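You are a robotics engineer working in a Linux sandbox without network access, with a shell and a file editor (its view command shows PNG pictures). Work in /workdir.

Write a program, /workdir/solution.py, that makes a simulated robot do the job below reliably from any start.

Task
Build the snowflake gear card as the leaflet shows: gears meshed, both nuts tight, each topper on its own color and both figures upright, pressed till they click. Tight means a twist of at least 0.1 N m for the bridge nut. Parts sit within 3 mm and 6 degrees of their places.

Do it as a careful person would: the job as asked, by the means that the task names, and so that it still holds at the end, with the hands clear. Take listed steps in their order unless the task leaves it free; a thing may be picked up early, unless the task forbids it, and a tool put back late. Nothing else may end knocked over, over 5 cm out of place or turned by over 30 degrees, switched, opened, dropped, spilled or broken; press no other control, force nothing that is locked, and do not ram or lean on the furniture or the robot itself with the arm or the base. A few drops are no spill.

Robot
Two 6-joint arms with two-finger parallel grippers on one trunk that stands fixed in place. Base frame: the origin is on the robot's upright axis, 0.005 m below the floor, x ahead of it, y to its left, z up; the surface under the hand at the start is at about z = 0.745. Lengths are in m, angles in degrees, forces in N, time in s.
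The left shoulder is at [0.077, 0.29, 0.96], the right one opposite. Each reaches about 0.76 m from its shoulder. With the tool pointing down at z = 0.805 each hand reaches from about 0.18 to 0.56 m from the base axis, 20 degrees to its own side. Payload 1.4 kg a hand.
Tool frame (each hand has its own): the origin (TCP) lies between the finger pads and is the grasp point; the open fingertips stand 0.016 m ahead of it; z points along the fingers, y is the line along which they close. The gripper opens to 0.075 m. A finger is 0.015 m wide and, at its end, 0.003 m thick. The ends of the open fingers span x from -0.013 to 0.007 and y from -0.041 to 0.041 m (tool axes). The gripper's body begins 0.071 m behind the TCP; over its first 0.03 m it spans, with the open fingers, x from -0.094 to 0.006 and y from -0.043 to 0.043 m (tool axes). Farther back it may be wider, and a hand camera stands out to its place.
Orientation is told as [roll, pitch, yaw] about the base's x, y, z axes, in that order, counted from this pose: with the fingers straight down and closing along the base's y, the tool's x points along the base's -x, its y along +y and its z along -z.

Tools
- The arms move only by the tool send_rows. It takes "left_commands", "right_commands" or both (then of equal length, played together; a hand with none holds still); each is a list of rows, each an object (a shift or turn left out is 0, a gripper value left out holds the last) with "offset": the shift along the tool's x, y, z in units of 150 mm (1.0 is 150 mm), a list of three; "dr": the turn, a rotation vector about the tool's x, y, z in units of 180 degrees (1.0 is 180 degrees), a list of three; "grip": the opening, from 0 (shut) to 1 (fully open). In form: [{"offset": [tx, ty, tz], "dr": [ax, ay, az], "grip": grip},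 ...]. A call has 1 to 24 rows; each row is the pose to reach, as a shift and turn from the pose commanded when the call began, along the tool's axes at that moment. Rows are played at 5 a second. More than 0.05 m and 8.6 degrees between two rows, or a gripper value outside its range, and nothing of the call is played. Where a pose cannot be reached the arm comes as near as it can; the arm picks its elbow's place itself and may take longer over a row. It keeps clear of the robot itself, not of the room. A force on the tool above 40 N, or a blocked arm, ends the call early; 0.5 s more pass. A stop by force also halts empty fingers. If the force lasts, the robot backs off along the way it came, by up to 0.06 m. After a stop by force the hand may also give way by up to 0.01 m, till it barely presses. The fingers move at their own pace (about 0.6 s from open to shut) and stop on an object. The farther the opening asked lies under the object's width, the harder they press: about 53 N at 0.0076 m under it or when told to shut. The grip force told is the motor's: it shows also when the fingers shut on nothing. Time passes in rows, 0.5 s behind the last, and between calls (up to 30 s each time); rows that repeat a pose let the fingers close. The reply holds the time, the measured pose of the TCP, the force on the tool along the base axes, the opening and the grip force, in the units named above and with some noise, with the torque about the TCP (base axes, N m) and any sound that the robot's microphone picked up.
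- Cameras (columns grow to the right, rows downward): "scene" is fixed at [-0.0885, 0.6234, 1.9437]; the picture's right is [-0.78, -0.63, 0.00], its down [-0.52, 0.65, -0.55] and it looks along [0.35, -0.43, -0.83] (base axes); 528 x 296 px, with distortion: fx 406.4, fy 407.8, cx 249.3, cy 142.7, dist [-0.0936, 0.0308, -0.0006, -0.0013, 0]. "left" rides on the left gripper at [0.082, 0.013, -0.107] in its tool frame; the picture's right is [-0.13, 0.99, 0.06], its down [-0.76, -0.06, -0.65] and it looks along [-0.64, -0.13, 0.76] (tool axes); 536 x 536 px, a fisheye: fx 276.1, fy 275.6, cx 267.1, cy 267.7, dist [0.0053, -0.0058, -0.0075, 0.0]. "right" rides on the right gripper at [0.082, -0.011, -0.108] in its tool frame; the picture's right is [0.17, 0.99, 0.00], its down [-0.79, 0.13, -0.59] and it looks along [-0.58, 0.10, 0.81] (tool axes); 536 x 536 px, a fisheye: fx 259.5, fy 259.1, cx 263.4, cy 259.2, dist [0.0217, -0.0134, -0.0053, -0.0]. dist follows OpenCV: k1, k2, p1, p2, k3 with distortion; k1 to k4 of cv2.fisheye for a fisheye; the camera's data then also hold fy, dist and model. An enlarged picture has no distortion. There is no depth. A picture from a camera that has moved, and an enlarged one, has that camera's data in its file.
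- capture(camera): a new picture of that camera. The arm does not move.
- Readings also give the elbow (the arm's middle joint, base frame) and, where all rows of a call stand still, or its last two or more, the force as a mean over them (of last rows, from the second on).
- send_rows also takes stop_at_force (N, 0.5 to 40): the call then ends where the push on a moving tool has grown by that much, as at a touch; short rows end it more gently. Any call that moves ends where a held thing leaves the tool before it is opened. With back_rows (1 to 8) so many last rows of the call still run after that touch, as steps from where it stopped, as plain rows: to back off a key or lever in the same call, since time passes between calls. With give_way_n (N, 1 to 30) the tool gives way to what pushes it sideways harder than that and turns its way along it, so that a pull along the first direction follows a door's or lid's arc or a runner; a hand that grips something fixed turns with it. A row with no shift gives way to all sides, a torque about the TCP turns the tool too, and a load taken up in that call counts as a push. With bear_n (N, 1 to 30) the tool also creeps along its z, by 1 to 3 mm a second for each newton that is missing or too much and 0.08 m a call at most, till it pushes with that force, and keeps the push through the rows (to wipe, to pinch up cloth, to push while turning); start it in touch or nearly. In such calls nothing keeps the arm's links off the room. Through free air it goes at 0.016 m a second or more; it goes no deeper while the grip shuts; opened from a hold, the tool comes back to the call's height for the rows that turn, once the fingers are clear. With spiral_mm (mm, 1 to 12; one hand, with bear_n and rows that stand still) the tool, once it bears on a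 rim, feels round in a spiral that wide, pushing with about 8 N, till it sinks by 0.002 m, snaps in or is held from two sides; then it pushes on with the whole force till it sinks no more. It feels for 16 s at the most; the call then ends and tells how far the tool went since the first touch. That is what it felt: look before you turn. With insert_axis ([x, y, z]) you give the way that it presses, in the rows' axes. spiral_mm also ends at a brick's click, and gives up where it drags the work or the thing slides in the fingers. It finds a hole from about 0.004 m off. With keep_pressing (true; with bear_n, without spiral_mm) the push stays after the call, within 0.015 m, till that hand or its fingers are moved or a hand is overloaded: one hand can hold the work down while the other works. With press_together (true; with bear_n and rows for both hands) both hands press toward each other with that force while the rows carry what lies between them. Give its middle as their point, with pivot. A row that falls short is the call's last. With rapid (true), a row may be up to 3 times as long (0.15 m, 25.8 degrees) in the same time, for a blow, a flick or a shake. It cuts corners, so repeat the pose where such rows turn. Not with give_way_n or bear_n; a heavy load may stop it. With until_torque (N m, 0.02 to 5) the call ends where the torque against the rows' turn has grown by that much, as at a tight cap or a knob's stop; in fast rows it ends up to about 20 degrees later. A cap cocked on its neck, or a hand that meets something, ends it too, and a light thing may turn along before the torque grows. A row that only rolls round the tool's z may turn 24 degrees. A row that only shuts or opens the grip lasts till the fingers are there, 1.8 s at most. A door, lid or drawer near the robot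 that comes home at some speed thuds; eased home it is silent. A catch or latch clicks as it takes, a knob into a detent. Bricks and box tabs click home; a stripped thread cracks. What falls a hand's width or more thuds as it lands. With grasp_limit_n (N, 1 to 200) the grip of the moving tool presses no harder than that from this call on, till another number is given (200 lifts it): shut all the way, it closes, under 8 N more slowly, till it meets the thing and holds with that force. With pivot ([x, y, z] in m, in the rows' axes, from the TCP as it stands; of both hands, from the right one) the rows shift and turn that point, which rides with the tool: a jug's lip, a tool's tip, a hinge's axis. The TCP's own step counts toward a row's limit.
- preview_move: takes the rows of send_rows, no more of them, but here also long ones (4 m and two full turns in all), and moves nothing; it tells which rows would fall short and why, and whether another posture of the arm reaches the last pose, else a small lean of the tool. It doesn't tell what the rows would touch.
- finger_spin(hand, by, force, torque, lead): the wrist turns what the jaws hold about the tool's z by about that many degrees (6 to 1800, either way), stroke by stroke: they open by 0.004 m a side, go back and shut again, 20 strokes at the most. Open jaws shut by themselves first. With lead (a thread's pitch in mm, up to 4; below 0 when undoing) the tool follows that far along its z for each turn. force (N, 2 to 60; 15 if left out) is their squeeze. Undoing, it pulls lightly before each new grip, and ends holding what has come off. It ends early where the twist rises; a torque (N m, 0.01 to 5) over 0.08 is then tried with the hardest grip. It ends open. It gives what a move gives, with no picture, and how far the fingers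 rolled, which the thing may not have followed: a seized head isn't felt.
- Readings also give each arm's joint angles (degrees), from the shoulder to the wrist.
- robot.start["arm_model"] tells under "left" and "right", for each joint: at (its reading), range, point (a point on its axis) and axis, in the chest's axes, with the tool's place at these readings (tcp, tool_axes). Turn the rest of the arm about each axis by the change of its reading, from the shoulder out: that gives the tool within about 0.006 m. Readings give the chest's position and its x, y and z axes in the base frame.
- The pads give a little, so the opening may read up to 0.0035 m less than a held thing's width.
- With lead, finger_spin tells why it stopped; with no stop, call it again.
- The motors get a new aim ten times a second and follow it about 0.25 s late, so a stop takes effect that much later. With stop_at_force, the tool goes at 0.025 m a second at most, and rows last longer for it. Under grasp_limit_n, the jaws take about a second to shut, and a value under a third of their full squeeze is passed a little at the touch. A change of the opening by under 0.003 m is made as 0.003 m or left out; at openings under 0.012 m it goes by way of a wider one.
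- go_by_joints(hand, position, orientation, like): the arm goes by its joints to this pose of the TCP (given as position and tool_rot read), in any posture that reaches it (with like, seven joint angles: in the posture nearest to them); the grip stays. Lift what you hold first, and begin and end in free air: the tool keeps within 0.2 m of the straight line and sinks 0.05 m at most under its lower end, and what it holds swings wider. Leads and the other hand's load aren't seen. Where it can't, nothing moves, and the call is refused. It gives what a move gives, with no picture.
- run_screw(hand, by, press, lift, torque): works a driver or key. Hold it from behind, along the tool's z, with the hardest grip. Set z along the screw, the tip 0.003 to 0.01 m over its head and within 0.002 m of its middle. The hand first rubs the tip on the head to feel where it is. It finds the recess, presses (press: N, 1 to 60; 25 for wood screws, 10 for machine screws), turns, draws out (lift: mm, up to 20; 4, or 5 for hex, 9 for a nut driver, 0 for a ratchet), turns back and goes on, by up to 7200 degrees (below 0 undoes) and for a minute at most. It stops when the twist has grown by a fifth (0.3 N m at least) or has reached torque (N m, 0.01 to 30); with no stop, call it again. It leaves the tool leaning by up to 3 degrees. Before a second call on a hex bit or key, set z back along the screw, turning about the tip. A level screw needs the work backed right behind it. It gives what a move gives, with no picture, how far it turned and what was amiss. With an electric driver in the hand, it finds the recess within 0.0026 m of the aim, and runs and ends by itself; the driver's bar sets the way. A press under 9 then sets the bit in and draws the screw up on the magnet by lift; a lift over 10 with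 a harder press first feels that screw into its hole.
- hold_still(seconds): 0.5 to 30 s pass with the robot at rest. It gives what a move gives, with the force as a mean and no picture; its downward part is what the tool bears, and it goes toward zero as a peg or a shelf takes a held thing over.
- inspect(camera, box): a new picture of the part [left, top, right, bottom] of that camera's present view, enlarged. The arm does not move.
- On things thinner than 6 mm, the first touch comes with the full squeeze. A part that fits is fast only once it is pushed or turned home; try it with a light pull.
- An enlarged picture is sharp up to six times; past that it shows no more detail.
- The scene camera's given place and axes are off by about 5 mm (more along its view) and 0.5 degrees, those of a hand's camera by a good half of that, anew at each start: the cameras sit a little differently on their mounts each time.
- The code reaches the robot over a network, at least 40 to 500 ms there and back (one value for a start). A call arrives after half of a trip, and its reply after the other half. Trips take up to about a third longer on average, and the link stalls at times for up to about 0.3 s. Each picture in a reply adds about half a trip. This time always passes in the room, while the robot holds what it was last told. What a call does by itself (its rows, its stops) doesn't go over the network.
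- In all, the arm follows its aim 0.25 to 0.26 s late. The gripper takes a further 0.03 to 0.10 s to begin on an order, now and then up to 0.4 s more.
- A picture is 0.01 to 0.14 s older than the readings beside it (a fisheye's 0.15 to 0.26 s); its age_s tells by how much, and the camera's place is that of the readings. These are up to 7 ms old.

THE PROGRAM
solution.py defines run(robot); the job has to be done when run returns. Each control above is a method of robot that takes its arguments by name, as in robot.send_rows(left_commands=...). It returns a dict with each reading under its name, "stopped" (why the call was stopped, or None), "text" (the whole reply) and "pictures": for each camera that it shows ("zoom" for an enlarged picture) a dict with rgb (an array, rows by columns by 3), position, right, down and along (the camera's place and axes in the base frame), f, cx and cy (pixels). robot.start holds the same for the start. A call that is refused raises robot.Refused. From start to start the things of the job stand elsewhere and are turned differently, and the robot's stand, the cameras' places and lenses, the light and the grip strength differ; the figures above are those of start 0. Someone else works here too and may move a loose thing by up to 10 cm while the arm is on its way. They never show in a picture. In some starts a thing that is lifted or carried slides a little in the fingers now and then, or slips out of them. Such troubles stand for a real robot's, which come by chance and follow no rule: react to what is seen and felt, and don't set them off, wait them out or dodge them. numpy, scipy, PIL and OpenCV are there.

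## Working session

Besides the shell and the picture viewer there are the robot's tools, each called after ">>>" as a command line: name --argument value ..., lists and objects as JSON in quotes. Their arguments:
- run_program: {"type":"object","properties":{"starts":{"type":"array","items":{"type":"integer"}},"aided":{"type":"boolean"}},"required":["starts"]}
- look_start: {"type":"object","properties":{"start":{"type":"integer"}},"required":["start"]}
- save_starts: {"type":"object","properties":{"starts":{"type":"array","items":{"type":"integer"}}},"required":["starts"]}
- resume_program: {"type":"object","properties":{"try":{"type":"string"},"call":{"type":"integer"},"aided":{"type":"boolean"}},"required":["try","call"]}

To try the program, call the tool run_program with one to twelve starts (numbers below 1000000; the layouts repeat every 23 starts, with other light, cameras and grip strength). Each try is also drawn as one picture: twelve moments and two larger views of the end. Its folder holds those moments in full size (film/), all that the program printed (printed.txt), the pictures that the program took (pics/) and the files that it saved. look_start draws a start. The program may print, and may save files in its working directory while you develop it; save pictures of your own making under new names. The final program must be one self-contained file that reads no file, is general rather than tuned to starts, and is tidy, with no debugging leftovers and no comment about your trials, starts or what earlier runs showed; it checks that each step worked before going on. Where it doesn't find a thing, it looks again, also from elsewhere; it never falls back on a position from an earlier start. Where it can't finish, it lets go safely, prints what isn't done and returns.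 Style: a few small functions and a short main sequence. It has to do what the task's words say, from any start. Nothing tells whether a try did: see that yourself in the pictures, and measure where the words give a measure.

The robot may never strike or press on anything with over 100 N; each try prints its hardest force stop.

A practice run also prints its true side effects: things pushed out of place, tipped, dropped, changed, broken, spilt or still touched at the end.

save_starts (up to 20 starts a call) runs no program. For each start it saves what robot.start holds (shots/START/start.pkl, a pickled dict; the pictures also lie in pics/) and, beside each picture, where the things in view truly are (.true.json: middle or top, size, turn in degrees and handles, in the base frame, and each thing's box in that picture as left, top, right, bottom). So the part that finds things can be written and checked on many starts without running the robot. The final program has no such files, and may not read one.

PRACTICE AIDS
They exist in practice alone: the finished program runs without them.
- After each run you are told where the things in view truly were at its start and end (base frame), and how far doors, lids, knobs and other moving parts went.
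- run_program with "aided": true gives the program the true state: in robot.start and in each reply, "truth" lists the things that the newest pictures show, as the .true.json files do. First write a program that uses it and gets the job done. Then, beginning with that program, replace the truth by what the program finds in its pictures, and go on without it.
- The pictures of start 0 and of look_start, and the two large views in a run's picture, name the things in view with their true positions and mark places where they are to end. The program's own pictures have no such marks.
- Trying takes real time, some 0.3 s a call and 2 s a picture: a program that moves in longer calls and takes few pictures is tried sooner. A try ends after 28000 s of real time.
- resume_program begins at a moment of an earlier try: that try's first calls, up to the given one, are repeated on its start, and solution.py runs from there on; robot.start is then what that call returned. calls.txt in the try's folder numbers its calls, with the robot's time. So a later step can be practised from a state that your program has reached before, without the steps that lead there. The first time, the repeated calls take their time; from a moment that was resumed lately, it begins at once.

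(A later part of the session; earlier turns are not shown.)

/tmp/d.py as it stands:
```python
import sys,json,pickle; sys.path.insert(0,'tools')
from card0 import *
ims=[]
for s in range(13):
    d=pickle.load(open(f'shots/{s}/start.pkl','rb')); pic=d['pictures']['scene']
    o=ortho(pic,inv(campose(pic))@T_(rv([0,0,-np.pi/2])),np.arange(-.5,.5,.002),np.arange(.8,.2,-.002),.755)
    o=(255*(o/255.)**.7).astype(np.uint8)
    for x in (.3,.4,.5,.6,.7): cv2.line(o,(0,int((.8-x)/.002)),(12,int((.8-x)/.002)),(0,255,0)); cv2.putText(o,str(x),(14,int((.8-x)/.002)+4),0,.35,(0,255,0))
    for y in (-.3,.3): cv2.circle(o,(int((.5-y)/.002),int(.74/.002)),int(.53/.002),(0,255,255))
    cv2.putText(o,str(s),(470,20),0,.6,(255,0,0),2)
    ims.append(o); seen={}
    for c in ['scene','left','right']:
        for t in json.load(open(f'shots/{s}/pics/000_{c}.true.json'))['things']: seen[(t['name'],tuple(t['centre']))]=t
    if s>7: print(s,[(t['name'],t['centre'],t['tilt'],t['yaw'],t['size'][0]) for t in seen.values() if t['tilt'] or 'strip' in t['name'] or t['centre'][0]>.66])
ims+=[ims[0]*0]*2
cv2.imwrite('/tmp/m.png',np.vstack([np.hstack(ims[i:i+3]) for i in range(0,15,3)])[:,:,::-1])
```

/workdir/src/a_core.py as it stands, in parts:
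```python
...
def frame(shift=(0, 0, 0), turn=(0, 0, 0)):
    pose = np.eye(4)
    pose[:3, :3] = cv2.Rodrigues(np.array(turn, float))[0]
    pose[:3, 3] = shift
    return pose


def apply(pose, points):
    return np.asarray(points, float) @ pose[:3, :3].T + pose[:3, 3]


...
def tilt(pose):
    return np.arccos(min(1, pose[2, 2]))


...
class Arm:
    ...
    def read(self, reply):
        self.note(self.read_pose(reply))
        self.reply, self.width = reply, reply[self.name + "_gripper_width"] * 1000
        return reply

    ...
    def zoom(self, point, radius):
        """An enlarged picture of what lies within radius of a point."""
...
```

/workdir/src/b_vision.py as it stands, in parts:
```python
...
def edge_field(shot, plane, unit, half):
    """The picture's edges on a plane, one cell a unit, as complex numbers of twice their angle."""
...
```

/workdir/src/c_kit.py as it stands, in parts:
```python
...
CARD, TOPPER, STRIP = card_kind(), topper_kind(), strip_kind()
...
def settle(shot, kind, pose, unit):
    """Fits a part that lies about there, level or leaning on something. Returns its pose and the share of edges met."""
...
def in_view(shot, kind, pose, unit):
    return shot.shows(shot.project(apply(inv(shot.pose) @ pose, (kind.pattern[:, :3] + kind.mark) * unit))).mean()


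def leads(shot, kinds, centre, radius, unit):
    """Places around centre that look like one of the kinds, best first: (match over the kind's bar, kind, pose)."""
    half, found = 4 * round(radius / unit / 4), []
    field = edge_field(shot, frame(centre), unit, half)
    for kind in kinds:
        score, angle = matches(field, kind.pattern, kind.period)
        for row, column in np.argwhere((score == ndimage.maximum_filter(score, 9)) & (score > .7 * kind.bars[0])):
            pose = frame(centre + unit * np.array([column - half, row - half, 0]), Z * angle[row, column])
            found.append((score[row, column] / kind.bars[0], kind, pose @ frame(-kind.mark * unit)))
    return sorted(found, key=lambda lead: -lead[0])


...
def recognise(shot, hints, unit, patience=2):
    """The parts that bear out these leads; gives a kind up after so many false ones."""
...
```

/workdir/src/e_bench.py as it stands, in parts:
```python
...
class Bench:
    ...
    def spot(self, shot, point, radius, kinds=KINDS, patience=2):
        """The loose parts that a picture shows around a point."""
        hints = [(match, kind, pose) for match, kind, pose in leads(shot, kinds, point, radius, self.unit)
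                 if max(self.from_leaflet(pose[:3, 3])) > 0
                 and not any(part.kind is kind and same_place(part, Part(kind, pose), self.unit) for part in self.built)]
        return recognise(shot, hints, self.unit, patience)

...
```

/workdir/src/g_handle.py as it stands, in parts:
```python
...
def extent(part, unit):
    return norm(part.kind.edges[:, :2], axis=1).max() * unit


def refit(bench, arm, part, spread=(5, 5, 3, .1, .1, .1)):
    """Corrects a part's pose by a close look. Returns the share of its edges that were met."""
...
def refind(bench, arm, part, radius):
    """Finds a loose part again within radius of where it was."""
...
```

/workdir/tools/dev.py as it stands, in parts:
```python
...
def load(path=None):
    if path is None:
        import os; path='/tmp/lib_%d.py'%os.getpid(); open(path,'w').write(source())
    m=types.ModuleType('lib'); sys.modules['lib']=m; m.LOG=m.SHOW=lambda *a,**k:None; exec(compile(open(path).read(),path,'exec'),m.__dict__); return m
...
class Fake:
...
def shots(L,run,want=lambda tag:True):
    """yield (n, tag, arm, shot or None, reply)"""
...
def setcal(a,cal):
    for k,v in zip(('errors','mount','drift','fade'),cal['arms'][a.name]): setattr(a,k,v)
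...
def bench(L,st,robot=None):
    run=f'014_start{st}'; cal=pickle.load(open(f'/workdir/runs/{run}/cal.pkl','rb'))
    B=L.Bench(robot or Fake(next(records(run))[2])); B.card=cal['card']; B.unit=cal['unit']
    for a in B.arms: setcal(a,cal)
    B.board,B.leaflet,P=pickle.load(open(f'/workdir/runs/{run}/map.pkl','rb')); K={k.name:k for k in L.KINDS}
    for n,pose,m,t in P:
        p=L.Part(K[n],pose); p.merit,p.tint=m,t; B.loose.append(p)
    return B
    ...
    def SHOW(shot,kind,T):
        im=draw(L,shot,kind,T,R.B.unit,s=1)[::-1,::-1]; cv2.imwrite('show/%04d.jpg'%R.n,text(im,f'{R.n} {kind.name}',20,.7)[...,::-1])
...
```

```bash
cd /workdir && cat src/f_plan.py src/g_handle.py
```

```text
# ---------------------------------------------------------------- choosing grips

LEANS = np.arange(-30, 46, 5) * DEG
PLAY = 3.5  # mm between each open finger and the part


def grips(kind, unit):
    """Poses of the hand in a part's frame, by hold, lean and depth; and what speaks against each."""
    poses, costs = [], []
    for (x, y, z, heading, _), lean, rise in itertools.product(kind.holds, LEANS, (0, 3.5)):
        contact = min(2 + lean / DEG / 8, 7)
        corner = max((edge - contact) * np.sin(lean) for edge in (-3, 7))
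        poses.append(hand_pose((x * unit, y * unit, z * unit + corner + rise), heading * DEG, lean) @ frame((-contact, 0, -15)))
        costs.append(rise * (np.inf if kind is STRIP and rise else .6) + (x / 20) ** 2)
    return np.reshape(poses, (len(kind.holds), -1, 4, 4)), np.reshape(costs, (len(kind.holds), -1))


def awkwardness(bench, arm, poses, part):
    """What speaks against each pose of a hand around a part; infinite where it is impossible."""
    opening, lifted = part.kind.holds[:, 4].max() * bench.unit + 2 * PLAY, raised(poses, 40)
    margin = np.minimum(arm.margin(poses), arm.margin(lifted))
    cost, usable = np.full(margin.shape, np.inf), margin > 2.5 * DEG
    usable[usable] = bench.free_air(arm, poses[usable], opening)
    q, points = np.nan_to_num(arm.joints(poses[usable])), apply_each(poses[usable], hand_points(arm, opening))
    room = bench.clearance(points, part)
    cost[usable] = ((6 * DEG / margin[usable]) ** 2 + ((q[:, [0, 4, 5]] / DEG / (80, 45, 150)) ** 2).sum(1)
                    + 10 / body_gap(arm, poses[usable])
                    + np.where(room > -1, 6 * np.clip(1 - room / 5.5, 0, 2) ** 2, np.inf))
    return cost


def best_grip(bench, part, start, goal, lean_weight=1):
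    """The best way to carry a part from one pose to another: (cost, arm, pose of the hand in its frame, width)."""
    poses, costs = grips(part.kind, bench.unit)
    costs = costs + lean_weight * np.repeat((LEANS / DEG - 10) / 15, 2) ** 2
    ways = []
    for arm in bench.arms:
        setting = awkwardness(bench, arm, goal @ poses, part)
        if part.kind.period < np.pi:
            setting = ndimage.maximum_filter1d(np.minimum(setting, 1e6), 3 if part.kind in GEARS else 1, 0, mode="wrap").min(0)
        total = costs + awkwardness(bench, arm, start @ poses, part) + setting
        best = np.unravel_index(total.argmin(), total.shape)
        ways.append((total[best], arm, poses[best], part.kind.holds[best[0], 4] * bench.unit))
    return min(ways, key=lambda way: way[0])


# ---------------------------------------------------------------- handling parts

def extent(part, unit):
    return norm(part.kind.edges[:, :2], axis=1).max() * unit


def refit(bench, arm, part, spread=(5, 5, 3, .1, .1, .1)):
    """Corrects a part's pose by a close look. Returns the share of its edges that were met."""
    size = extent(part, bench.unit)
    shot = arm.zoom(apply(part.pose, Z * 8), size + 12) if size < 50 else arm.look()
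    guess, sharp = inv(shot.pose) @ part.pose, (8, 5, 3, 2)
    seen, share = max((fit(shot, part.kind, guess, bench.unit, reaches + sharp, spread) for reaches in ((), (16, 12), (32, 24, 16, 12))),
                      key=lambda found: found[1])
    LOG("  refit %.2f" % share, (shot.pose @ seen - part.pose)[:3, 3], rotvec(inv(guess) @ seen) / DEG, "tilt %.1f" % (tilt(shot.pose @ seen) / DEG))
    SHOW(shot, part.kind, seen)
    part.pose = shot.pose @ seen
    return share


def refind(bench, arm, part, radius):
    """Finds a loose part again within radius of where it was."""
    mark = apply(part.pose, part.kind.mark * bench.unit)
    if part.kind is STRIP:
        return refit(bench, arm, part) > .6
    finds = bench.spot(arm.zoom(mark, radius + 25), mark, radius + 35, [part.kind])
    finds = [find for find in finds if norm((find.pose - part.pose)[:2, 3]) < radius]
    LOG("  refind", [(round(f.merit, 2), round(tilt(f.pose) / DEG)) for f in finds])
    if finds:
        part.pose = min((find.pose for find in finds), key=lambda pose: norm((pose - part.pose)[:2, 3]))
    return bool(finds)


def pick(bench, part, goal):
    """Takes a part in a way that suits its goal, and lifts it. Returns the arm and the part's pose in its hand."""
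    _, arm, grip, width = best_grip(bench, part, part.pose, goal)
    bench.travel(arm, raised(part.pose @ grip, 45), opening=75)
    if not refind(bench, arm, part, 15):
        raise Trouble("the part has gone")
    cost, arm, grip, width = best_grip(bench, part, part.pose, goal)
    LOG("PICK", part.kind.name, "%.1f" % cost, arm.name, "lean %.0f" % (np.arcsin(-grip[2, 0]) / DEG))
    above = (max(solid[4] for solid in part.kind.solids) - part.kind.holds[0, 2]) * bench.unit + 7
    pose, opening = part.pose @ grip, width + 2 * PLAY
    opening += 2 * np.clip(bench.clearance(apply(pose, hand_points(arm, opening + 8)), part) - 1, 0, 4)
    bench.travel(arm, raised(pose, above + 12), opening=opening + 20)
    before = part.pose
    refit(bench, arm, part)
    pose = part.pose @ grip if part.kind.period > np.pi else frame((part.pose - before)[:3, 3]) @ pose
    arm.glide(raised(pose, above), opening=opening)
    miss = arm.lower(pose, above, pace=3)
    if norm(miss) > 1.8:
        arm.lower(pose, 6, -.8 * miss)
    arm.play([arm.aim], 0)
    LOG("  gripped %.1f of %.1f" % (arm.width, width), (arm.pose - pose)[:3, 3])
    held = inv(arm.pose) @ part.pose
    arm.glide(raised(pose, 35))
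    part.pose = arm.pose @ held
    refit(bench, arm, part)
    LOG("  held vs plan", (inv(arm.pose) @ part.pose - inv(grip))[:3, 3], rotvec(grip @ inv(arm.pose) @ part.pose) / DEG)
    return arm, inv(arm.pose) @ part.pose


def place(bench, arm, part, held, seat, depth):
    """Sets a held part down on its seat on the card, which it slides onto for depth mm."""
    turns = [frame(turn=Z * angle) for angle in np.arange(0, 2 * np.pi - .01, part.kind.period or 10 * DEG)]
    seats = seat @ np.array(turns)
    seat = seats[awkwardness(bench, arm, bench.card @ seats @ inv(held), part).argmin()]
    bench.travel(arm, raised(bench.card @ seat, depth + 20) @ inv(held), load=apply(held, part.kind.edges[:, :3] * (1, 1, 0) * bench.unit))

    def look(name):
        bench.find_card(arm)
        part.pose = arm.pose @ held
        refit(bench, arm, part, (2, 2, 2, .03, .03, .05))
        LOG("  " + name, (inv(bench.card) @ part.pose - seat)[:3, 3], rotvec(inv(bench.card @ seat) @ part.pose) / DEG)
        return inv(arm.pose) @ part.pose

    held = look("far")
    arm.glide(raised(bench.card @ seat, depth + 5) @ inv(held), 5)
    held = look("near")
    pose, bias = bench.card @ seat @ inv(held), -1.5 * Z
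    for attempt in range(5):
        miss = arm.lower(pose, depth + 5, bias)
        if miss[2] < 2:
            break
        bias = bias - miss * (.8, .8, 0)
    held = look("HELD")
    return look


def let_go(bench, arm, part, look):
    arm.play([arm.aim], arm.width + 9)
    look("FREE")
    arm.glide(raised(arm.pose, 40))
    bench.loose.remove(part)
    bench.built[part] = inv(bench.card) @ part.pose


def gear_seat(bench, n):
    """Where gear n sits on the card, turned so that its teeth fall into the gaps of the one before."""
    angle = 0
    for part, seat in bench.built.items():
        if n and part.kind is GEARS[n - 1]:
            line = np.arctan2(*np.subtract(PINS[n], PINS[n - 1])[::-1])
            angle = line + np.pi + (np.pi + (line - yaw(seat)) * TEETH[n - 1]) / TEETH[n]
    return frame(np.array([*PINS[n], 0]) * bench.unit, Z * angle)
```

```bash
cd /workdir && cat solution.py && cat tools/dev.py tools/show.py tools/last.sh tools/param.py; cat runs/018_start12/log.txt | tail -60; df -h /workdir /tmp
```

```text
import sys; sys.path.insert(0,'/workdir/tools')
from dev import *
def run(robot):
    L,R=setup(robot); D=L.DEG; inv=np.linalg.inv
    B=R.B=bench(L,R.st,R); u=B.unit
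    for a in B.arms: a.resync(a.solve(L.hand_pose((300,420*a.side,960),25*D*a.side,0)))
    def do(kind,seat,depth):
        p=min([p for p in B.loose if p.kind is kind],key=lambda p:L.best_grip(B,p,p.pose,B.card@seat)[0])
        a,held=L.pick(B,p,B.card@seat); L.let_go(B,a,p,L.place(B,a,p,held,seat,depth*u)); save_state(R,B)
    try:
        for n in range(6): do(L.GEARS[n],L.gear_seat(B,n),9.6)
        for s in L.STUDS: do(L.SPACER,L.frame(np.array([*s,0])*u),22.2)
        do(L.STRIP,L.frame(np.array([0,20.2,9.3])*u),12.9)
    except Exception: R.log(traceback.format_exc())
import sys,pickle,glob,types,cv2,time,traceback,numpy as np
cv2.setNumThreads(1)
np.set_printoptions(suppress=True,linewidth=220,precision=2)
def source(): return ''.join(open(f).read() for f in sorted(glob.glob('/workdir/src/[a-z]_*.py'))).rstrip()+'\n'
def load(path=None):
    if path is None:
        import os; path='/tmp/lib_%d.py'%os.getpid(); open(path,'w').write(source())
    m=types.ModuleType('lib'); sys.modules['lib']=m; m.LOG=m.SHOW=lambda *a,**k:None; exec(compile(open(path).read(),path,'exec'),m.__dict__); return m
def pack(r):
    r=dict(r)
    if r.get('pictures'): r['pictures']={k:dict(p,rgb=cv2.imencode('.png',p['rgb'],[cv2.IMWRITE_PNG_COMPRESSION,1])[1].tobytes()) for k,p in r['pictures'].items()}
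    return r
def unpack(r):
    r=dict(r)
    if r.get('pictures'): r['pictures']={k:dict(p,rgb=cv2.imdecode(np.frombuffer(p['rgb'],np.uint8),1)) for k,p in r['pictures'].items()}
    return r
class Rec:
    def __init__(s,robot):
        s.robot=robot; s.start=robot.start; s.Refused=robot.Refused; s.f=open('rec.pkl','wb'); s.n=0; s.tag=None; s.t=0
        pickle.dump(('start',{},pack(robot.start),None),s.f); s.out=open('log.txt','w')
    def log(s,*a): print('%d|%.0f'%(s.n,s.t),*a,file=s.out,flush=True)
    def __getattr__(s,name):
        def call(**kw):
            s.n+=1
            try: r=getattr(s.robot,name)(**kw)
            except s.Refused as e:
                pickle.dump((name,kw,{'refused':str(e)},s.tag),s.f); s.log('REFUSED',name,e); raise
            s.t=r.get('time_s',s.t)
            pickle.dump((name,kw,pack(r),s.tag),s.f); s.f.flush()
            if name not in('preview_move','capture','inspect'):
                for l in r['text'].split('\n'):
                    if not l.startswith(('left_','right_','time_s','chest','left joints allow','right joints allow')): s.log('TEXT',l)
            return r
        return call
def records(run):
    f=open(f'/workdir/runs/{run}/rec.pkl','rb')
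    while 1:
        try: yield pickle.load(f)
        except (EOFError,pickle.UnpicklingError): return
class Fake:
    class Refused(Exception): pass
    def __init__(s,start): s.start=unpack(start)
def shots(L,run,want=lambda tag:True):
    """yield (n, tag, arm, shot or None, reply)"""
    it=records(run); robot=Fake(next(it)[2]); arms={h:L.Arm(robot,h) for h in('left','right')}
    for n,(name,kw,r,tag) in enumerate(it,1):
        h=kw.get('camera') or kw.get('hand') or ('left' if 'left_commands' in kw else 'right')
        if h not in arms: continue
        a=arms[h]
        if h+'_position' in r: a.read(r)
        if r.get('pictures') and want(tag): yield n,tag,a,a.shot(list(unpack(r)['pictures'].values())[0]),r
def draw(L,shot,shape,pose,unit,img=None,s=2,col=(0,255,0),mask=True):
    if img is None: img=cv2.resize(shot.rgb,None,fx=s,fy=s,interpolation=cv2.INTER_CUBIC)
    S=shape.seen_from(np.linalg.inv(pose)[:3,3]/unit); px=shot.project(L.apply(pose,S[:,:3]*unit))
    for p in px[shot.shows(px)|(not mask)]: cv2.circle(img,tuple(int(v) for v in np.clip((p+.5)*s-.5,-1e4,1e4)*8),6,col,-1,cv2.LINE_AA,3)
    return img
def sheet(ims,cols,path='/tmp/m.png',size=None):
    ims=[np.clip(i,0,255).astype(np.uint8) for i in ims]
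    if size: ims=[cv2.resize(i,(size,int(size*i.shape[0]/i.shape[1])),interpolation=cv2.INTER_AREA) for i in ims]
    h=max(i.shape[0] for i in ims); w=max(i.shape[1] for i in ims); M=np.zeros((h*((len(ims)+cols-1)//cols),w*cols,3),np.uint8)
    for k,i in enumerate(ims): M[k//cols*h:k//cols*h+i.shape[0],k%cols*w:k%cols*w+i.shape[1]]=i if i.ndim==3 else i[...,None]
    cv2.imwrite(path,M[...,::-1])
def text(img,t,y=14,sc=.5):
    img=np.ascontiguousarray(img); cv2.putText(img,str(t),(2,y),0,sc,(0,0,0),3,cv2.LINE_AA); cv2.putText(img,str(t),(2,y),0,sc,(255,255,0),1,cv2.LINE_AA); return img
def calshots(L,run,want):
    cal=pickle.load(open(f'/workdir/runs/{run}/cal.pkl','rb')); out=[]
    for n,tag,a,shot,r in shots(L,run,want):
        setcal(a,cal); out.append((tag,shot,r.get('truth')))
    return cal,out
def setcal(a,cal):
    for k,v in zip(('errors','mount','drift','fade'),cal['arms'][a.name]): setattr(a,k,v)
def getcal(arms): return {a.name:(a.errors,a.mount,a.drift,a.fade) for a in arms}
def truth(st):
    import json; out=[]
    ls=[json.load(open(f)) for f in glob.glob(f'/workdir/shots/{st}/pics/*.true.json')]
    ls+=[r.get('truth') or [] for _,_,r,_ in records(f'014_start{st}')]
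    for l in ls:
        if isinstance(l,dict): l=l.get('things') or l.get('truth') or []
        for t in l:
            if 'centre' in t and not any(o['name']==t['name'] and np.linalg.norm(np.subtract(o['centre'],t['centre']))<.004 for o in out): out.append(t)
    return out
def kindname(n): return next((k for k in('topper','spacer','nut','strip','mug') if k in n),'gingerbread man' if 'ginger' in n else n)
def bench(L,st,robot=None):
    run=f'014_start{st}'; cal=pickle.load(open(f'/workdir/runs/{run}/cal.pkl','rb'))
    B=L.Bench(robot or Fake(next(records(run))[2])); B.card=cal['card']; B.unit=cal['unit']
    for a in B.arms: setcal(a,cal)
    B.board,B.leaflet,P=pickle.load(open(f'/workdir/runs/{run}/map.pkl','rb')); K={k.name:k for k in L.KINDS}
    for n,pose,m,t in P:
        p=L.Part(K[n],pose); p.merit,p.tint=m,t; B.loose.append(p)
    return B
def setup(robot):
    import os
    L=load(); R=Rec(robot); L.LOG=R.log; os.makedirs('show',exist_ok=True); R.st=int(os.getcwd().split('start')[-1].split('_')[0]); R.unit=None
    def SHOW(shot,kind,T):
        im=draw(L,shot,kind,T,R.B.unit,s=1)[::-1,::-1]; cv2.imwrite('show/%04d.jpg'%R.n,text(im,f'{R.n} {kind.name}',20,.7)[...,::-1])
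    L.SHOW=SHOW
    return L,R
def save_state(R,B,extra=None):
    P=lambda p:(p.kind.name,{k:v for k,v in p.__dict__.items() if k!='kind'})
    pickle.dump(dict(st=R.st,n=R.n,card=B.card,loose=[P(p) for p in B.loose],built=[(P(p),s) for p,s in B.built.items()],working=B.arms.index(B.working),extra=extra,
        arms=[{k:getattr(a,k) for k in('q','aim','slack','width')} for a in B.arms]),open('state_%d.pkl'%R.n,'wb')); R.log('STATE',R.n)
def load_state(L,R,path):
    S=pickle.load(open(path,'rb')); B=bench(L,S['st']); R.start=B.robot.start; B.robot=R; R.n=S['n']; K={k.name:k for k in L.KINDS}
    def P(x): p=L.Part(K[x[0]],None); p.__dict__.update(x[1]); return p
    for a,d in zip(B.arms,S['arms']): a.robot=R; a.__dict__.update(d)
    B.card=S['card']; B.loose=[P(x) for x in S['loose']]; B.built={P(x):s for x,s in S['built']}; B.working=B.arms[S['working']]; R.B=B
    return B,S['extra']
import sys,glob; sys.path.insert(0,'/workdir/tools')
from dev import *
run=sys.argv[1]; lo,hi=int(sys.argv[2]),int(sys.argv[3]); size=int(sys.argv[4]) if len(sys.argv)>4 else 300
F=[f for f in sorted(glob.glob(f'/workdir/runs/{run}/show/*.jpg')) if lo<=int(f[-8:-4])<=hi]
sheet([cv2.imread(f)[...,::-1] for f in F],min(len(F),1800//size),size=size); print(len(F))
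#!/bin/bash
r=$(ls -td /workdir/runs/*/ | head -1); echo $r; grep -vE "${1:-NOTHING}" $r/log.txt | cut -c1-${W:-170} | sed 's/  */ /g' | head -${N:-150}
from dev import *
inv=np.linalg.inv; norm=np.linalg.norm
def refine(L,make,P,free,obs,u,rounds=4):
    """obs: list of [shot,pose,args]"""
    for it in range(rounds):
        rows=[];res=[];ws=[]; n=len(obs); sh=[]
        for i,o in enumerate(obs):
            s,T,args=o; shape=make(P,*args)
            T,share=L.fit(s,shape,T,u,(8,5,3,2) if it==0 else (3,2),(20,20,20,.3,.3,.3)); o[1]=T; sh.append(share)
            eye=inv(T)[:3,3]/u
            def samples(P):
                x=make(P,*args); return np.vstack([x.edges]+[L.flanks(p,eye) for p in x.posts])
            S0=samples(P); m=~L.behind(S0[:,:3],shape.posts+shape.covers,eye)&s.shows(s.project(L.apply(T,S0[:,:3]*u)))
            e,nr,st,rise=L.find_edges(s,T@np.diag([u,u,u,1]),S0[m],4)
            f=lambda pts:((s.project(L.apply(T,pts))-e)*nr).sum(1)
            pts=S0[m,:3]*u; r=f(pts); pull=np.stack([f(pts+.01*a)-r for a in np.eye(3)],1)/.01
            J=np.zeros((len(r),len(free)+7*n))
            for k,name in enumerate(free):
                for d in(1e-6,-1e-6):
                    S1=samples({**P,name:P[name]+d})
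                    if len(S1)==len(S0): J[:,k]=(f(S1[m,:3]*u)-r)/d
            J[:,len(free)+7*i:len(free)+7*i+7]=np.c_[pull,np.cross(pts,pull),-rise]
            rows.append(J);res.append(r-.3*rise);ws.append(np.clip(st/4,0,1))
        J=np.vstack(rows);r=np.concatenate(res);w0=np.concatenate(ws);x=np.zeros(J.shape[1])
        pr=np.r_[np.ones(len(free)),np.tile([.01,.01,.01,100,100,100,40],n)]
        for wd in(4,3,2,1.5,1.5):
            w=w0/(1+((r+J@x)/wd)**2)**2; x=np.linalg.solve(J.T*w@J+np.diag(pr),-J.T@(w*r))
        for k,name in enumerate(free): P[name]=round(P[name]+x[k],3)
        for i,o in enumerate(obs): d=x[len(free)+7*i:]; o[1]=o[1]@L.frame(d[:3],d[3:6])
    print({k:float(round(v,2)) for k,v in P.items()}); print(' share',np.array(sh),'\n bleed',x[len(free)+6::7]+.3)
    return P
5|12   refind [(np.float64(0.32), 0)]
5|12 PICK red gear 1.1 right lean 15
7|14   refit 0.93 [-0.02 -0.06 -0.07] [ 0.01  0.09 -0.  ] tilt 0.5
9|20    lower 24 [-0.09  0.45  0.98] bias [0 0 0] [0.1, -0.4, 0.9]
10|21   gripped 10.6 of 11.9 [-0.36  0.14 -0.4 ]
12|23   refit 0.91 [-0.38  0.22  0.31] [-0.15 -0.1  -0.31] tilt 0.2
12|23   held vs plan [-0.15  0.37 -0.75] [-0.26  0.12 -0.46]
14|27   card 0.93 [ 0.13 -0.61  0.12] tilt 0.2
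15|27   refit 0.85 [-0.06 -0.01  0.06] [0.03 0.04 0.05] tilt 0.3
15|27   far [-2.59  0.25 33.68] [ 0.24 -0.27  0.31]
17|30   card 0.95 [-0.03 -0.17 -0.36] tilt 0.3
18|30   refit 0.91 [-0.01 -0.01  0.01] [-0.02 -0.01 -0.01] tilt 0.3
18|30   near [-0.96 -0.06 19.03] [ 0.19 -0.22  0.02]
19|35    lower 17 [0.57 0.56 0.86] bias [-0.  -0.  -1.5] [-0.6, 0.5, 2.0]
20|35   card 0.97 [0.07 0.1  0.21] tilt 0.2
21|35   refit 0.93 [ 0.02  0.01 -0.01] [0.02 0.   0.  ] tilt 0.5
21|35   HELD [-0.35  0.17  0.6 ] [0.14 0.25 0.01]
23|37   card 0.98 [0.06 0.57 0.17] tilt 0.1
24|37   refit 0.89 [ 0.15 -1.08  0.39] [-0.57 -0.23  0.1 ] tilt 0.1
24|37   FREE [-0.47  0.44 -0.03] [-0.03 -0.    0.16]
25|40 STATE 25
29|52   refind []
29|52 Traceback (most recent call last):
  File "solution.py", line 11, in run
    for n in range(6): do(L.GEARS[n],L.gear_seat(B,n),9.6)
                       ~~^^^^^^^^^^^^^^^^^^^^^^^^^^^^^^^^^
  File "solution.py", line 9, in do
    a,held=L.pick(B,p,B.card@seat); L.let_go(B,a,p,L.place(B,a,p,held,seat,depth*u)); save_state(R,B)
           ~~~~~~^^^^^^^^^^^^^^^^^
  File "/tmp/lib_4187.py", line 1000, in pick
    raise Trouble("the part has gone")
lib.Trouble: the part has gone

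Filesystem      Size  Used Avail Use% Mounted on
/dev/vda        252G  3.2G   78G   4% /
/dev/vda        252G  3.2G   78G   4% /
```

View /workdir/start0/pics/000_left.png

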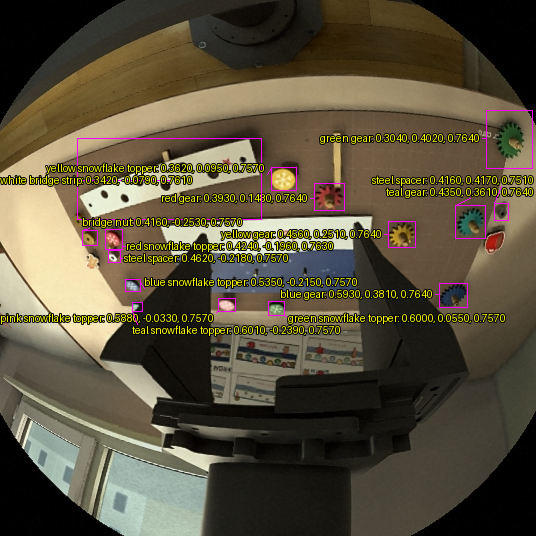

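```bash
cd /workdir && ls runs/018_start12 runs/018_start12/* | head -80; cat shots/12/pics/*left*.true.json | head -c 6000
```

```text
runs/018_start12/calls.txt
runs/018_start12/film.png
runs/018_start12/log.txt
runs/018_start12/printed.txt
runs/018_start12/rec.pkl
runs/018_start12/solution.py
runs/018_start12/state_25.pkl

runs/018_start12:
calls.txt
film
film.png
log.txt
pics
printed.txt
rec.pkl
show
solution.py
state_25.pkl

runs/018_start12/film:
00_0s.png
01_10s.png
02_10s.png
03_16s.png
04_23s.png
05_30s.png
06_30s.png
07_36s.png
08_47s.png
09_52s.png
10_52s.png
11_52s.png

runs/018_start12/pics:
000_left.json
000_left.png
000_right.json
000_right.png
000_scene.json
000_scene.png
006_zoom.json
006_zoom.png
008_zoom.json
008_zoom.png
015_zoom.json
015_zoom.png
017_right.json
017_right.png
018_zoom.json
018_zoom.png
021_right.json
021_right.png
022_zoom.json
022_zoom.png
024_right.json
024_right.png
025_zoom.json
025_zoom.png
028_right.json
028_right.png
029_zoom.json
029_zoom.png
036_zoom.json
036_zoom.png

runs/018_start12/show:
0007.jpg
0012.jpg
0015.jpg
0018.jpg
0021.jpg
0024.jpg
{"time_s": 0.0, "things": [{"name": "red gear", "centre": [0.304, 0.059, 0.765], "size": [0.032, 0.033, 0.024], "yaw": -157.0, "tilt": 0, "foot_top_z": [0.753, 0.777], "box": [265, 184, 292, 209]}, {"name": "green gear", "centre": [0.326, 0.273, 0.764], "size": [0.048, 0.048, 0.024], "yaw": -24.0, "tilt": 13, "foot_top_z": [0.746, 0.783], "box": [409, 176, 439, 213]}, {"name": "yellow gear", "centre": [0.236, 0.202, 0.763], "size": [0.035, 0.035, 0.024], "yaw": -141.0, "tilt": 13, "foot_top_z": [0.745, 0.78], "box": [371, 119, 402, 151]}, {"name": "blue gear", "centre": [0.534, 0.209, 0.765], "size": [0.051, 0.05, 0.024], "yaw": 113.0, "tilt": 0, "foot_top_z": [0.753, 0.777], "box": [366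, 293, 386, 310]}, {"name": "pink gear", "centre": [0.509, 0.147, 0.765], "size": [0.038, 0.038, 0.024], "yaw": -130.0, "tilt": 0, "foot_top_z": [0.753, 0.777]}, {"name": "teal gear", "centre": [0.356, 0.194, 0.765], "size": [0.043, 0.043, 0.024], "yaw": -130.0, "tilt": 0, "foot_top_z": [0.753, 0.777], "box": [360, 204, 392, 234]}, {"name": "steel spacer", "centre": [0.399, 0.247, 0.759], "size": [0.016, 0.016, 0.012], "yaw": 81.0, "tilt": 0, "foot_top_z": [0.753, 0.765], "box": [399, 234, 412, 247]}, {"name": "steel spacer", "centre": [0.325, -0.073, 0.759], "size": [0.016, 0.016, 0.012], "yaw": 178.0, "tilt": 0, "foot_top_z": [0.753, 0.765], "box": [176, 221, 189, 236]}, {"name": "white bridge strip", "centre": [0.258, -0.144, 0.763], "size": [0.277, 0.042, 0.004], "yaw": -90.0, "tilt": 3, "foot_top_z": [0.753, 0.773], "box": [31, 155, 225, 236]}, {"name": "red snowflake topper", "centre": [0.327, -0.252, 0.764], "size": [0.027, 0.027, 0.022], "yaw": -32.0, "tilt": 0, "foot_top_z": [0.753, 0.775], "box": [69, 245, 87, 264]}, {"name": "green snowflake topper", "centre": [0.532, -0.262, 0.759], "size": [0.027, 0.027, 0.011], "yaw": 132.0, "tilt": 0, "foot_top_z": [0.753, 0.764], "box": [123, 332, 135, 343]}, {"name": "yellow snowflake topper", "centre": [0.522, -0.317, 0.759], "size": [0.027, 0.027, 0.011], "yaw": -114.0, "tilt": 0, "foot_top_z": [0.753, 0.764], "box": [99, 331, 112, 342]}, {"name": "blue snowflake topper", "centre": [0.525, -0.057, 0.759], "size": [0.027, 0.027, 0.011], "yaw": -155.0, "tilt": 0, "foot_top_z": [0.753, 0.764], "box": [221, 319, 236, 331]}, {"name": "pink snowflake topper", "centre": [0.198, -0.363, 0.753], "size": [0.027, 0.027, 0.011], "yaw": -104.0, "tilt": 1, "foot_top_z": [0.747, 0.759], "box": [-13, 186, 5, 208]}, {"name": "teal snowflake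 topper", "centre": [0.544, -0.098, 0.759], "size": [0.027, 0.027, 0.011], "yaw": -72.0, "tilt": 0, "foot_top_z": [0.753, 0.764], "box": [202, 328, 216, 341]}, {"name": "bridge nut", "centre": [0.272, -0.389, 0.759], "size": [0.024, 0.024, 0.012], "yaw": 85.0, "tilt": 0, "foot_top_z": [0.753, 0.765], "box": [0, 233, 15, 249]}]}
```

View /workdir/runs/018_start12/pics/036_zoom.png

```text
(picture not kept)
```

```bash
cd /workdir && cat > /tmp/e1.py <<'E'
import sys; sys.path.insert(0,'/workdir/tools')
from dev import *
L=load(); B=bench(L,12); inv=np.linalg.inv; u=B.unit
cal=pickle.load(open('/workdir/runs/014_start12/cal.pkl','rb'))
for n,tag,a,shot,r in shots(L,'018_start12'):
    if n==29: break
setcal(a,cal)
p=[p for p in B.loose if p.kind is L.GEARS[1]][0]
print(p.pose, L.tilt(p.pose)/L.DEG, p.merit)
mark=L.apply(p.pose,p.kind.mark*u)
t=time.time()
H=L.leads(shot,[p.kind],mark,50,u); print([(m,q[:3,3]) for m,k,q in H],time.time()-t)
for m,k,q in H[:3]:
    T,s=L.settle(shot,k,q,u); print(s,L.tilt(T)/L.DEG,L.in_view(shot,k,q,u))
t=time.time()
T,s=L.settle(shot,p.kind,p.pose,u); print(s,L.tilt(T)/L.DEG,(T-p.pose)[:3,3],time.time()-t)
E
python3 /tmp/e1.py
```

```text
[[  1.     0.05   0.01 328.92]
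 [ -0.06   0.97   0.22 272.65]
 [ -0.    -0.22   0.98 756.49]
 [  0.     0.     0.     1.  ]] 12.517416251327628 0.2904938271604939
[(np.float64(1.1508325284177607), array([326.45, 272.68, 756.35]))] 0.006409645080566406
0.23765432098765432 2.7027094137753793 1.0
0.9525316455696202 12.03341350389493 [-2.37 -0.84  1.42] 0.014763593673706055
```

```bash
cd /workdir && python3 - <<'E'
import re
p='src/c_kit.py'; s=open(p).read()
s=s.replace('''def leads(shot, kinds, centre, radius, unit):
    """Places around centre that look like one of the kinds, best first: (match over the kind's bar, kind, pose)."""''','''def leads(shot, kinds, plane, radius, unit):
    """Places on a plane that look like one of the kinds, best first: (match over the kind's bar, kind, pose)."""''')
s=s.replace("field = edge_field(shot, frame(centre), unit, half)","field = edge_field(shot, plane, unit, half)")
s=s.replace("pose = frame(centre + unit * np.array([column - half, row - half, 0]), Z * angle[row, column])","pose = plane @ frame(unit * np.array([column - half, row - half, 0]), Z * angle[row, column])")
open(p,'w').write(s)
p='src/e_bench.py'; s=open(p).read()
s=s.replace("leads(shot, kinds, point, radius, self.unit)","leads(shot, kinds, frame(point), radius, self.unit)")
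open(p,'w').write(s)
p='src/g_handle.py'; s=open(p).read()
a=s.index("def refind"); b=s.index("def pick")
s=s[:a]+'''def refind(bench, arm, part, radius=15):
    """Finds a loose part again within radius of where it was."""
    kind, unit = part.kind, bench.unit
    if kind is STRIP:
        return refit(bench, arm, part) > .6
    plane = part.pose @ frame(kind.mark * unit)
    shot = arm.zoom(plane[:3, 3], radius + extent(part, unit))
    hints = [(1, kind, part.pose)] + [lead for on in (plane, frame(plane[:3, 3])) for lead in leads(shot, [kind], on, radius + 35, unit)[:2]]
    finds = [find for hint in hints for find in recognise(shot, [hint], unit) if norm((find.pose - part.pose)[:2, 3]) < radius]
    LOG("  refind", [(round(float(f.merit), 2), round(tilt(f.pose) / DEG)) for f in finds])
    if finds:
        part.pose = max(finds, key=lambda find: find.merit).pose
        SHOW(shot, part.kind, inv(shot.pose) @ part.pose)
    return bool(finds)


'''+s[b:]
open(p,'w').write(s)
E
rm -rf runs/01[678]_start12/pics
```

```text
(no output)
```

>>> run_program --starts '[12]'

```text
start 12: the program ran to its end; ended at 405 s after 221 calls; force stops 0; side effects: none; picture: runs/019_start12/film.png
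truly, at the start (base frame, m): red gear middle [0.304, 0.059, 0.765], turned -157.0 degrees; green gear middle [0.326, 0.273, 0.764], turned -24.0 degrees; yellow gear middle [0.236, 0.202, 0.763], turned -141.0 degrees; blue gear middle [0.534, 0.209, 0.765], turned 113.0 degrees; pink gear middle [0.509, 0.147, 0.765], turned -130.0 degrees; teal gear middle [0.356, 0.194, 0.765], turned -130.0 degrees; steel spacer middle [0.399, 0.247, 0.759], turned 81.0 degrees; steel spacer middle [0.325, -0.073, 0.759], turned 178.0 degrees; white bridge strip middle [0.258, -0.144, 0.763], turned -90.0 degrees; red snowflake topper middle [0.327, -0.252, 0.764], turned -32.0 degrees; green snowflake topper middle [0.532, -0.262, 0.759], turned 132.0 degrees; yellow snowflake topper middle [0.522, -0.317, 0.759], turned -114.0 degrees; blue snowflake topper middle [0.525, -0.057, 0.759], turned -155.0 degrees; pink snowflake topper middle [0.198, -0.363, 0.753], turned -104.0 degrees; teal snowflake topper middle [0.544, -0.098, 0.759], turned -72.0 degrees; bridge nut middle [0.272, -0.389, 0.759], turned 85.0 degrees
truly, at the end (base frame, m): red gear middle [0.466, -0.006, 0.771], turned 167.0 degrees; green gear middle [0.448, -0.038, 0.771], turned -115.0 degrees; yellow gear middle [0.462, -0.073, 0.771], turned -171.0 degrees; blue gear middle [0.443, -0.107, 0.771], turned 66.0 degrees; pink gear middle [0.456, -0.145, 0.771], turned -150.0 degrees; teal gear middle [0.438, -0.176, 0.771], turned -167.0 degrees; steel spacer middle [0.462, 0.034, 0.765], turned 58.0 degrees; steel spacer middle [0.442, -0.217, 0.765], turned 130.0 degrees; white bridge strip middle [0.452, -0.093, 0.773], turned -94.0 degrees; red snowflake topper middle [0.327, -0.252, 0.764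], turned -32.0 degrees; green snowflake topper middle [0.532, -0.262, 0.759], turned 132.0 degrees; yellow snowflake topper middle [0.522, -0.318, 0.759], turned -114.0 degrees; blue snowflake topper middle [0.525, -0.057, 0.759], turned -155.0 degrees; teal snowflake topper middle [0.544, -0.098, 0.759], turned -72.0 degrees; bridge nut middle [0.272, -0.389, 0.759], turned 85.0 degrees; bridge nut middle [0.199, -0.421, 0.757], turned 61.0 degrees
```

```bash
cd /workdir && tools/last.sh 'card|refit|far|STATE'
```

```text
/workdir/runs/019_start12/
5|12 refind [(0.33, 0), (0.33, 0)]
5|12 PICK red gear 1.1 right lean 15
9|20 lower 24 [-0.04 0.17 0.42] bias [0 0 0] [-0.1, -0.1, 0.8]
10|21 gripped 10.6 of 11.9 [-0.02 -0.2 -0.33]
12|23 held vs plan [-0.59 0.38 -1.04] [ 0.09 -0.06 0.52]
18|30 near [-0.68 0.09 17.68] [ 0.02 0.01 -0.17]
19|35 lower 17 [0.05 0.48 0.82] bias [-0. -0. -1.5] [-0.9, 0.7, 1.9]
21|35 HELD [-0.25 0.14 0.56] [ 0.35 0.06 -0.12]
24|37 FREE [-0.15 0.05 0.1 ] [-0.05 -0. -0.15]
29|52 refind [(0.31, 12), (0.31, 12)]
29|52 PICK green gear 1.3 left lean 20
33|60 lower 24 [-0.74 -0.37 -1.21] bias [0 0 0] [0.4, 0.0, 1.7]
34|61 gripped 10.6 of 11.9 [-0.53 -0.35 -1.14]
36|63 held vs plan [-0.84 -0.03 -1.15] [ 0.41 -0.36 0.01]
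43|74 near [-1.53 0.07 18.71] [ 0.11 -0.02 0.02]
44|78 lower 17 [ 0.13 -0.44 0.41] bias [-0. -0. -1.5] [0.5, 0.3, 2.0]
46|78 HELD [0.27 0.32 0.39] [ 0.19 -0.1 0.29]
49|80 FREE [0.21 0.14 0.32] [ 0.13 -0.05 0.47]
55|101 refind [(0.33, 13), (0.33, 13)]
55|101 PICK yellow gear 4.9 right lean -10
59|109 lower 24 [-0.03 -0.18 1.67] bias [0 0 0] [-1.1, -1.2, 1.0]
60|110 gripped 10.4 of 11.9 [-0.07 -0.37 -0.02]
62|113 held vs plan [-0.28 0.5 -0.04] [ 0.44 -0.12 0.13]
68|122 near [-0.33 -0.02 18.18] [0.08 0.18 0.04]
69|126 lower 17 [0.31 0.17 0.12] bias [-0. -0. -1.5] [-0.5, 0.1, 1.3]
71|126 HELD [ 0.32 0.4 -0.46] [-0.04 0.05 -0.24]
74|128 FREE [ 0.21 0.33 -0.41] [-0.01 0.28 -0.77]
78|143 refind [(0.34, 1), (0.34, 1)]
78|143 PICK blue gear 2.4 left lean 30
82|151 lower 24 [-0.09 -0.48 0.51] bias [0 0 0] [1.1, -0.8, 2.6]
83|152 gripped 10.4 of 11.9 [-0.66 -0.3 -0.95]
85|155 held vs plan [-0.91 0.04 -0.96] [ 0.09 -0.07 0.11]
91|163 near [-0.6 0.26 18.06] [-0.06 -0.04 0.11]
92|168 lower 17 [ 0.26 -0.2 0.8 ] bias [-0. -0. -1.5] [-0.4, 0.3, 1.5]
94|168 HELD [0.04 0.24 0.42] [ 0.05 -0.25 -0.31]
97|170 FREE [0. 0.24 0.4 ] [ 0.03 -0.14 -0.31]
100|178 refind [(0.31, 0), (0.31, 0), (0.31, 0)]
100|178 PICK pink gear 4.0 left lean 35
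104|186 lower 24 [-0.37 0.05 -0.19] bias [0 0 0] [0.5, -0.9, 1.1]
105|187 gripped 10.4 of 11.9 [-0.16 -0.04 -0.36]
107|189 held vs plan [-0.85 -0.01 -0.48] [-0.05 -0.25 -0.03]
113|197 near [ 0.31 0.08 19.54] [-0.26 0.08 -0.2 ]
114|202 lower 17 [ 1.59 -1.21 9.2 ] bias [-0. -0. -1.5] [2.2, -4.1, 2.1]
115|205 lower 17 [-1.81 1.28 0.36] bias [-1.27 0.97 -1.5 ] [-0.9, -0.6, 1.3]
117|205 HELD [0.42 0.44 0.64] [ 0.07 -0.15 0.54]
120|207 FREE [0.31 0.35 0.26] [-0.05 -0.15 0.56]
126|230 refind [(0.33, 0), (0.33, 0), (0.33, 0)]
126|230 PICK teal gear 2.3 right lean 25
130|237 lower 24 [0.46 0.22 1.79] bias [0 0 0] [-0.2, -2.3, 1.8]
131|240 lower 6 [-0.52 -0.31 -2.68] bias [-0.37 -0.18 -1.43] [0.5, 0.9, 0.2]
132|241 gripped 10.4 of 11.9 [-0.63 -0.31 -2.7 ]
134|243 held vs plan [-0.64 0.35 -1.4 ] [0.03 0.04 0.1 ]
140|252 near [-0.17 -1.1 16.31] [-0.04 -0. -0.02]
141|257 lower 17 [0.18 0.53 0.29] bias [-0. -0. -1.5] [-2.5, -0.3, 3.9]
143|257 HELD [-0.53 0.17 0.25] [ 0.01 -0.02 -0.07]
146|259 FREE [-0.71 -0.03 0.24] [ 0.06 0. -0.22]
150|273 refind [(0.15, 1), (0.14, 0), (0.14, 0)]
150|273 PICK spacer 0.6 left lean 15
154|281 lower 17 [-0.36 0.09 -0.24] bias [0 0 0] [0.9, 0.2, 1.9]
155|282 gripped 14.4 of 15.9 [-0.88 0.52 -1.11]
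157|284 held vs plan [-0.94 0.06 -1.67] [0. 0.04 0.09]
163|292 near [-0.12 0.78 34.32] [ 0.1 -0.29 -0.12]
164|298 lower 33 [ 0.7 -0.64 16.5 ] bias [-0. -0. -1.5] [1.5, -0.7, 7.6]
165|303 lower 33 [-0.96 1.27 16.36] bias [-0.56 0.51 -1.5 ] [2.9, -1.4, 9.4]
166|308 lower 33 [-0.77 0.37 16. ] bias [ 0.21 -0.5 -1.5 ] [1.7, -1.5, 9.3]
167|313 lower 33 [-0.43 0.3 15.93] bias [ 0.83 -0.8 -1.5 ] [0.8, 0.4, 8.1]
168|319 lower 33 [ 0.14 -0.49 16.34] bias [ 1.17 -1.04 -1.5 ] [1.6, -0.8, 9.8]
170|319 HELD [ 0.27 0.56 16.71] [ 0.08 0.53 -0.13]
173|321 FREE [0.38 0.79 5.02] [-0.03 -1.59 -0.14]
178|338 refind [(0.2, 0), (0.2, 0), (0.2, 0)]
178|338 PICK spacer 0.6 right lean 10
182|346 lower 17 [0.17 0.08 0.14] bias [0 0 0] [0.1, -0.7, 1.3]
183|347 gripped 13.9 of 15.9 [ 0.16 0.18 -0.5 ]
185|349 held vs plan [-0.19 0.38 -0.75] [ 0.06 0.41 -0.09]
191|356 near [-0.22 -1.24 32.97] [-0.17 0.13 0.02]
192|362 lower 33 [-0.63 0.5 0.7 ] bias [-0. -0. -1.5] [-0.5, 0.4, 3.6]
194|362 HELD [-0.29 -0.47 0.48] [-0.05 -0.38 0.04]
197|365 FREE [-0.32 -0.53 0.58] [ 0.08 -0. 0.04]
200|374 PICK strip 1.1 right lean 10
204|381 lower 11 [-1.49 -0.54 -1.16] bias [0 0 0] [0.0, -0.3, 1.7]
205|383 lower 6 [ 0. -0.03 -0.04] bias [1.19 0.43 0.92] [-0.9, 0.5, 1.1]
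206|385 gripped 40.3 of 41.5 [ 0.27 -0.41 -0.05]
208|387 held vs plan [-0.21 -0.09 -0.3 ] [0.32 0.07 0.07]
214|394 near [-0.61 0.14 21.63] [-0.27 -0.09 0.1 ]
215|399 lower 21 [-0.48 -0.1 0.16] bias [-0. -0. -1.5] [1.3, 0.3, 2.2]
217|399 HELD [ 0.4 -0.27 0.09] [-0.31 0.21 0.02]
220|401 FREE [ 0.37 -0.3 -0.38] [-0.73 0. 0.03]
```

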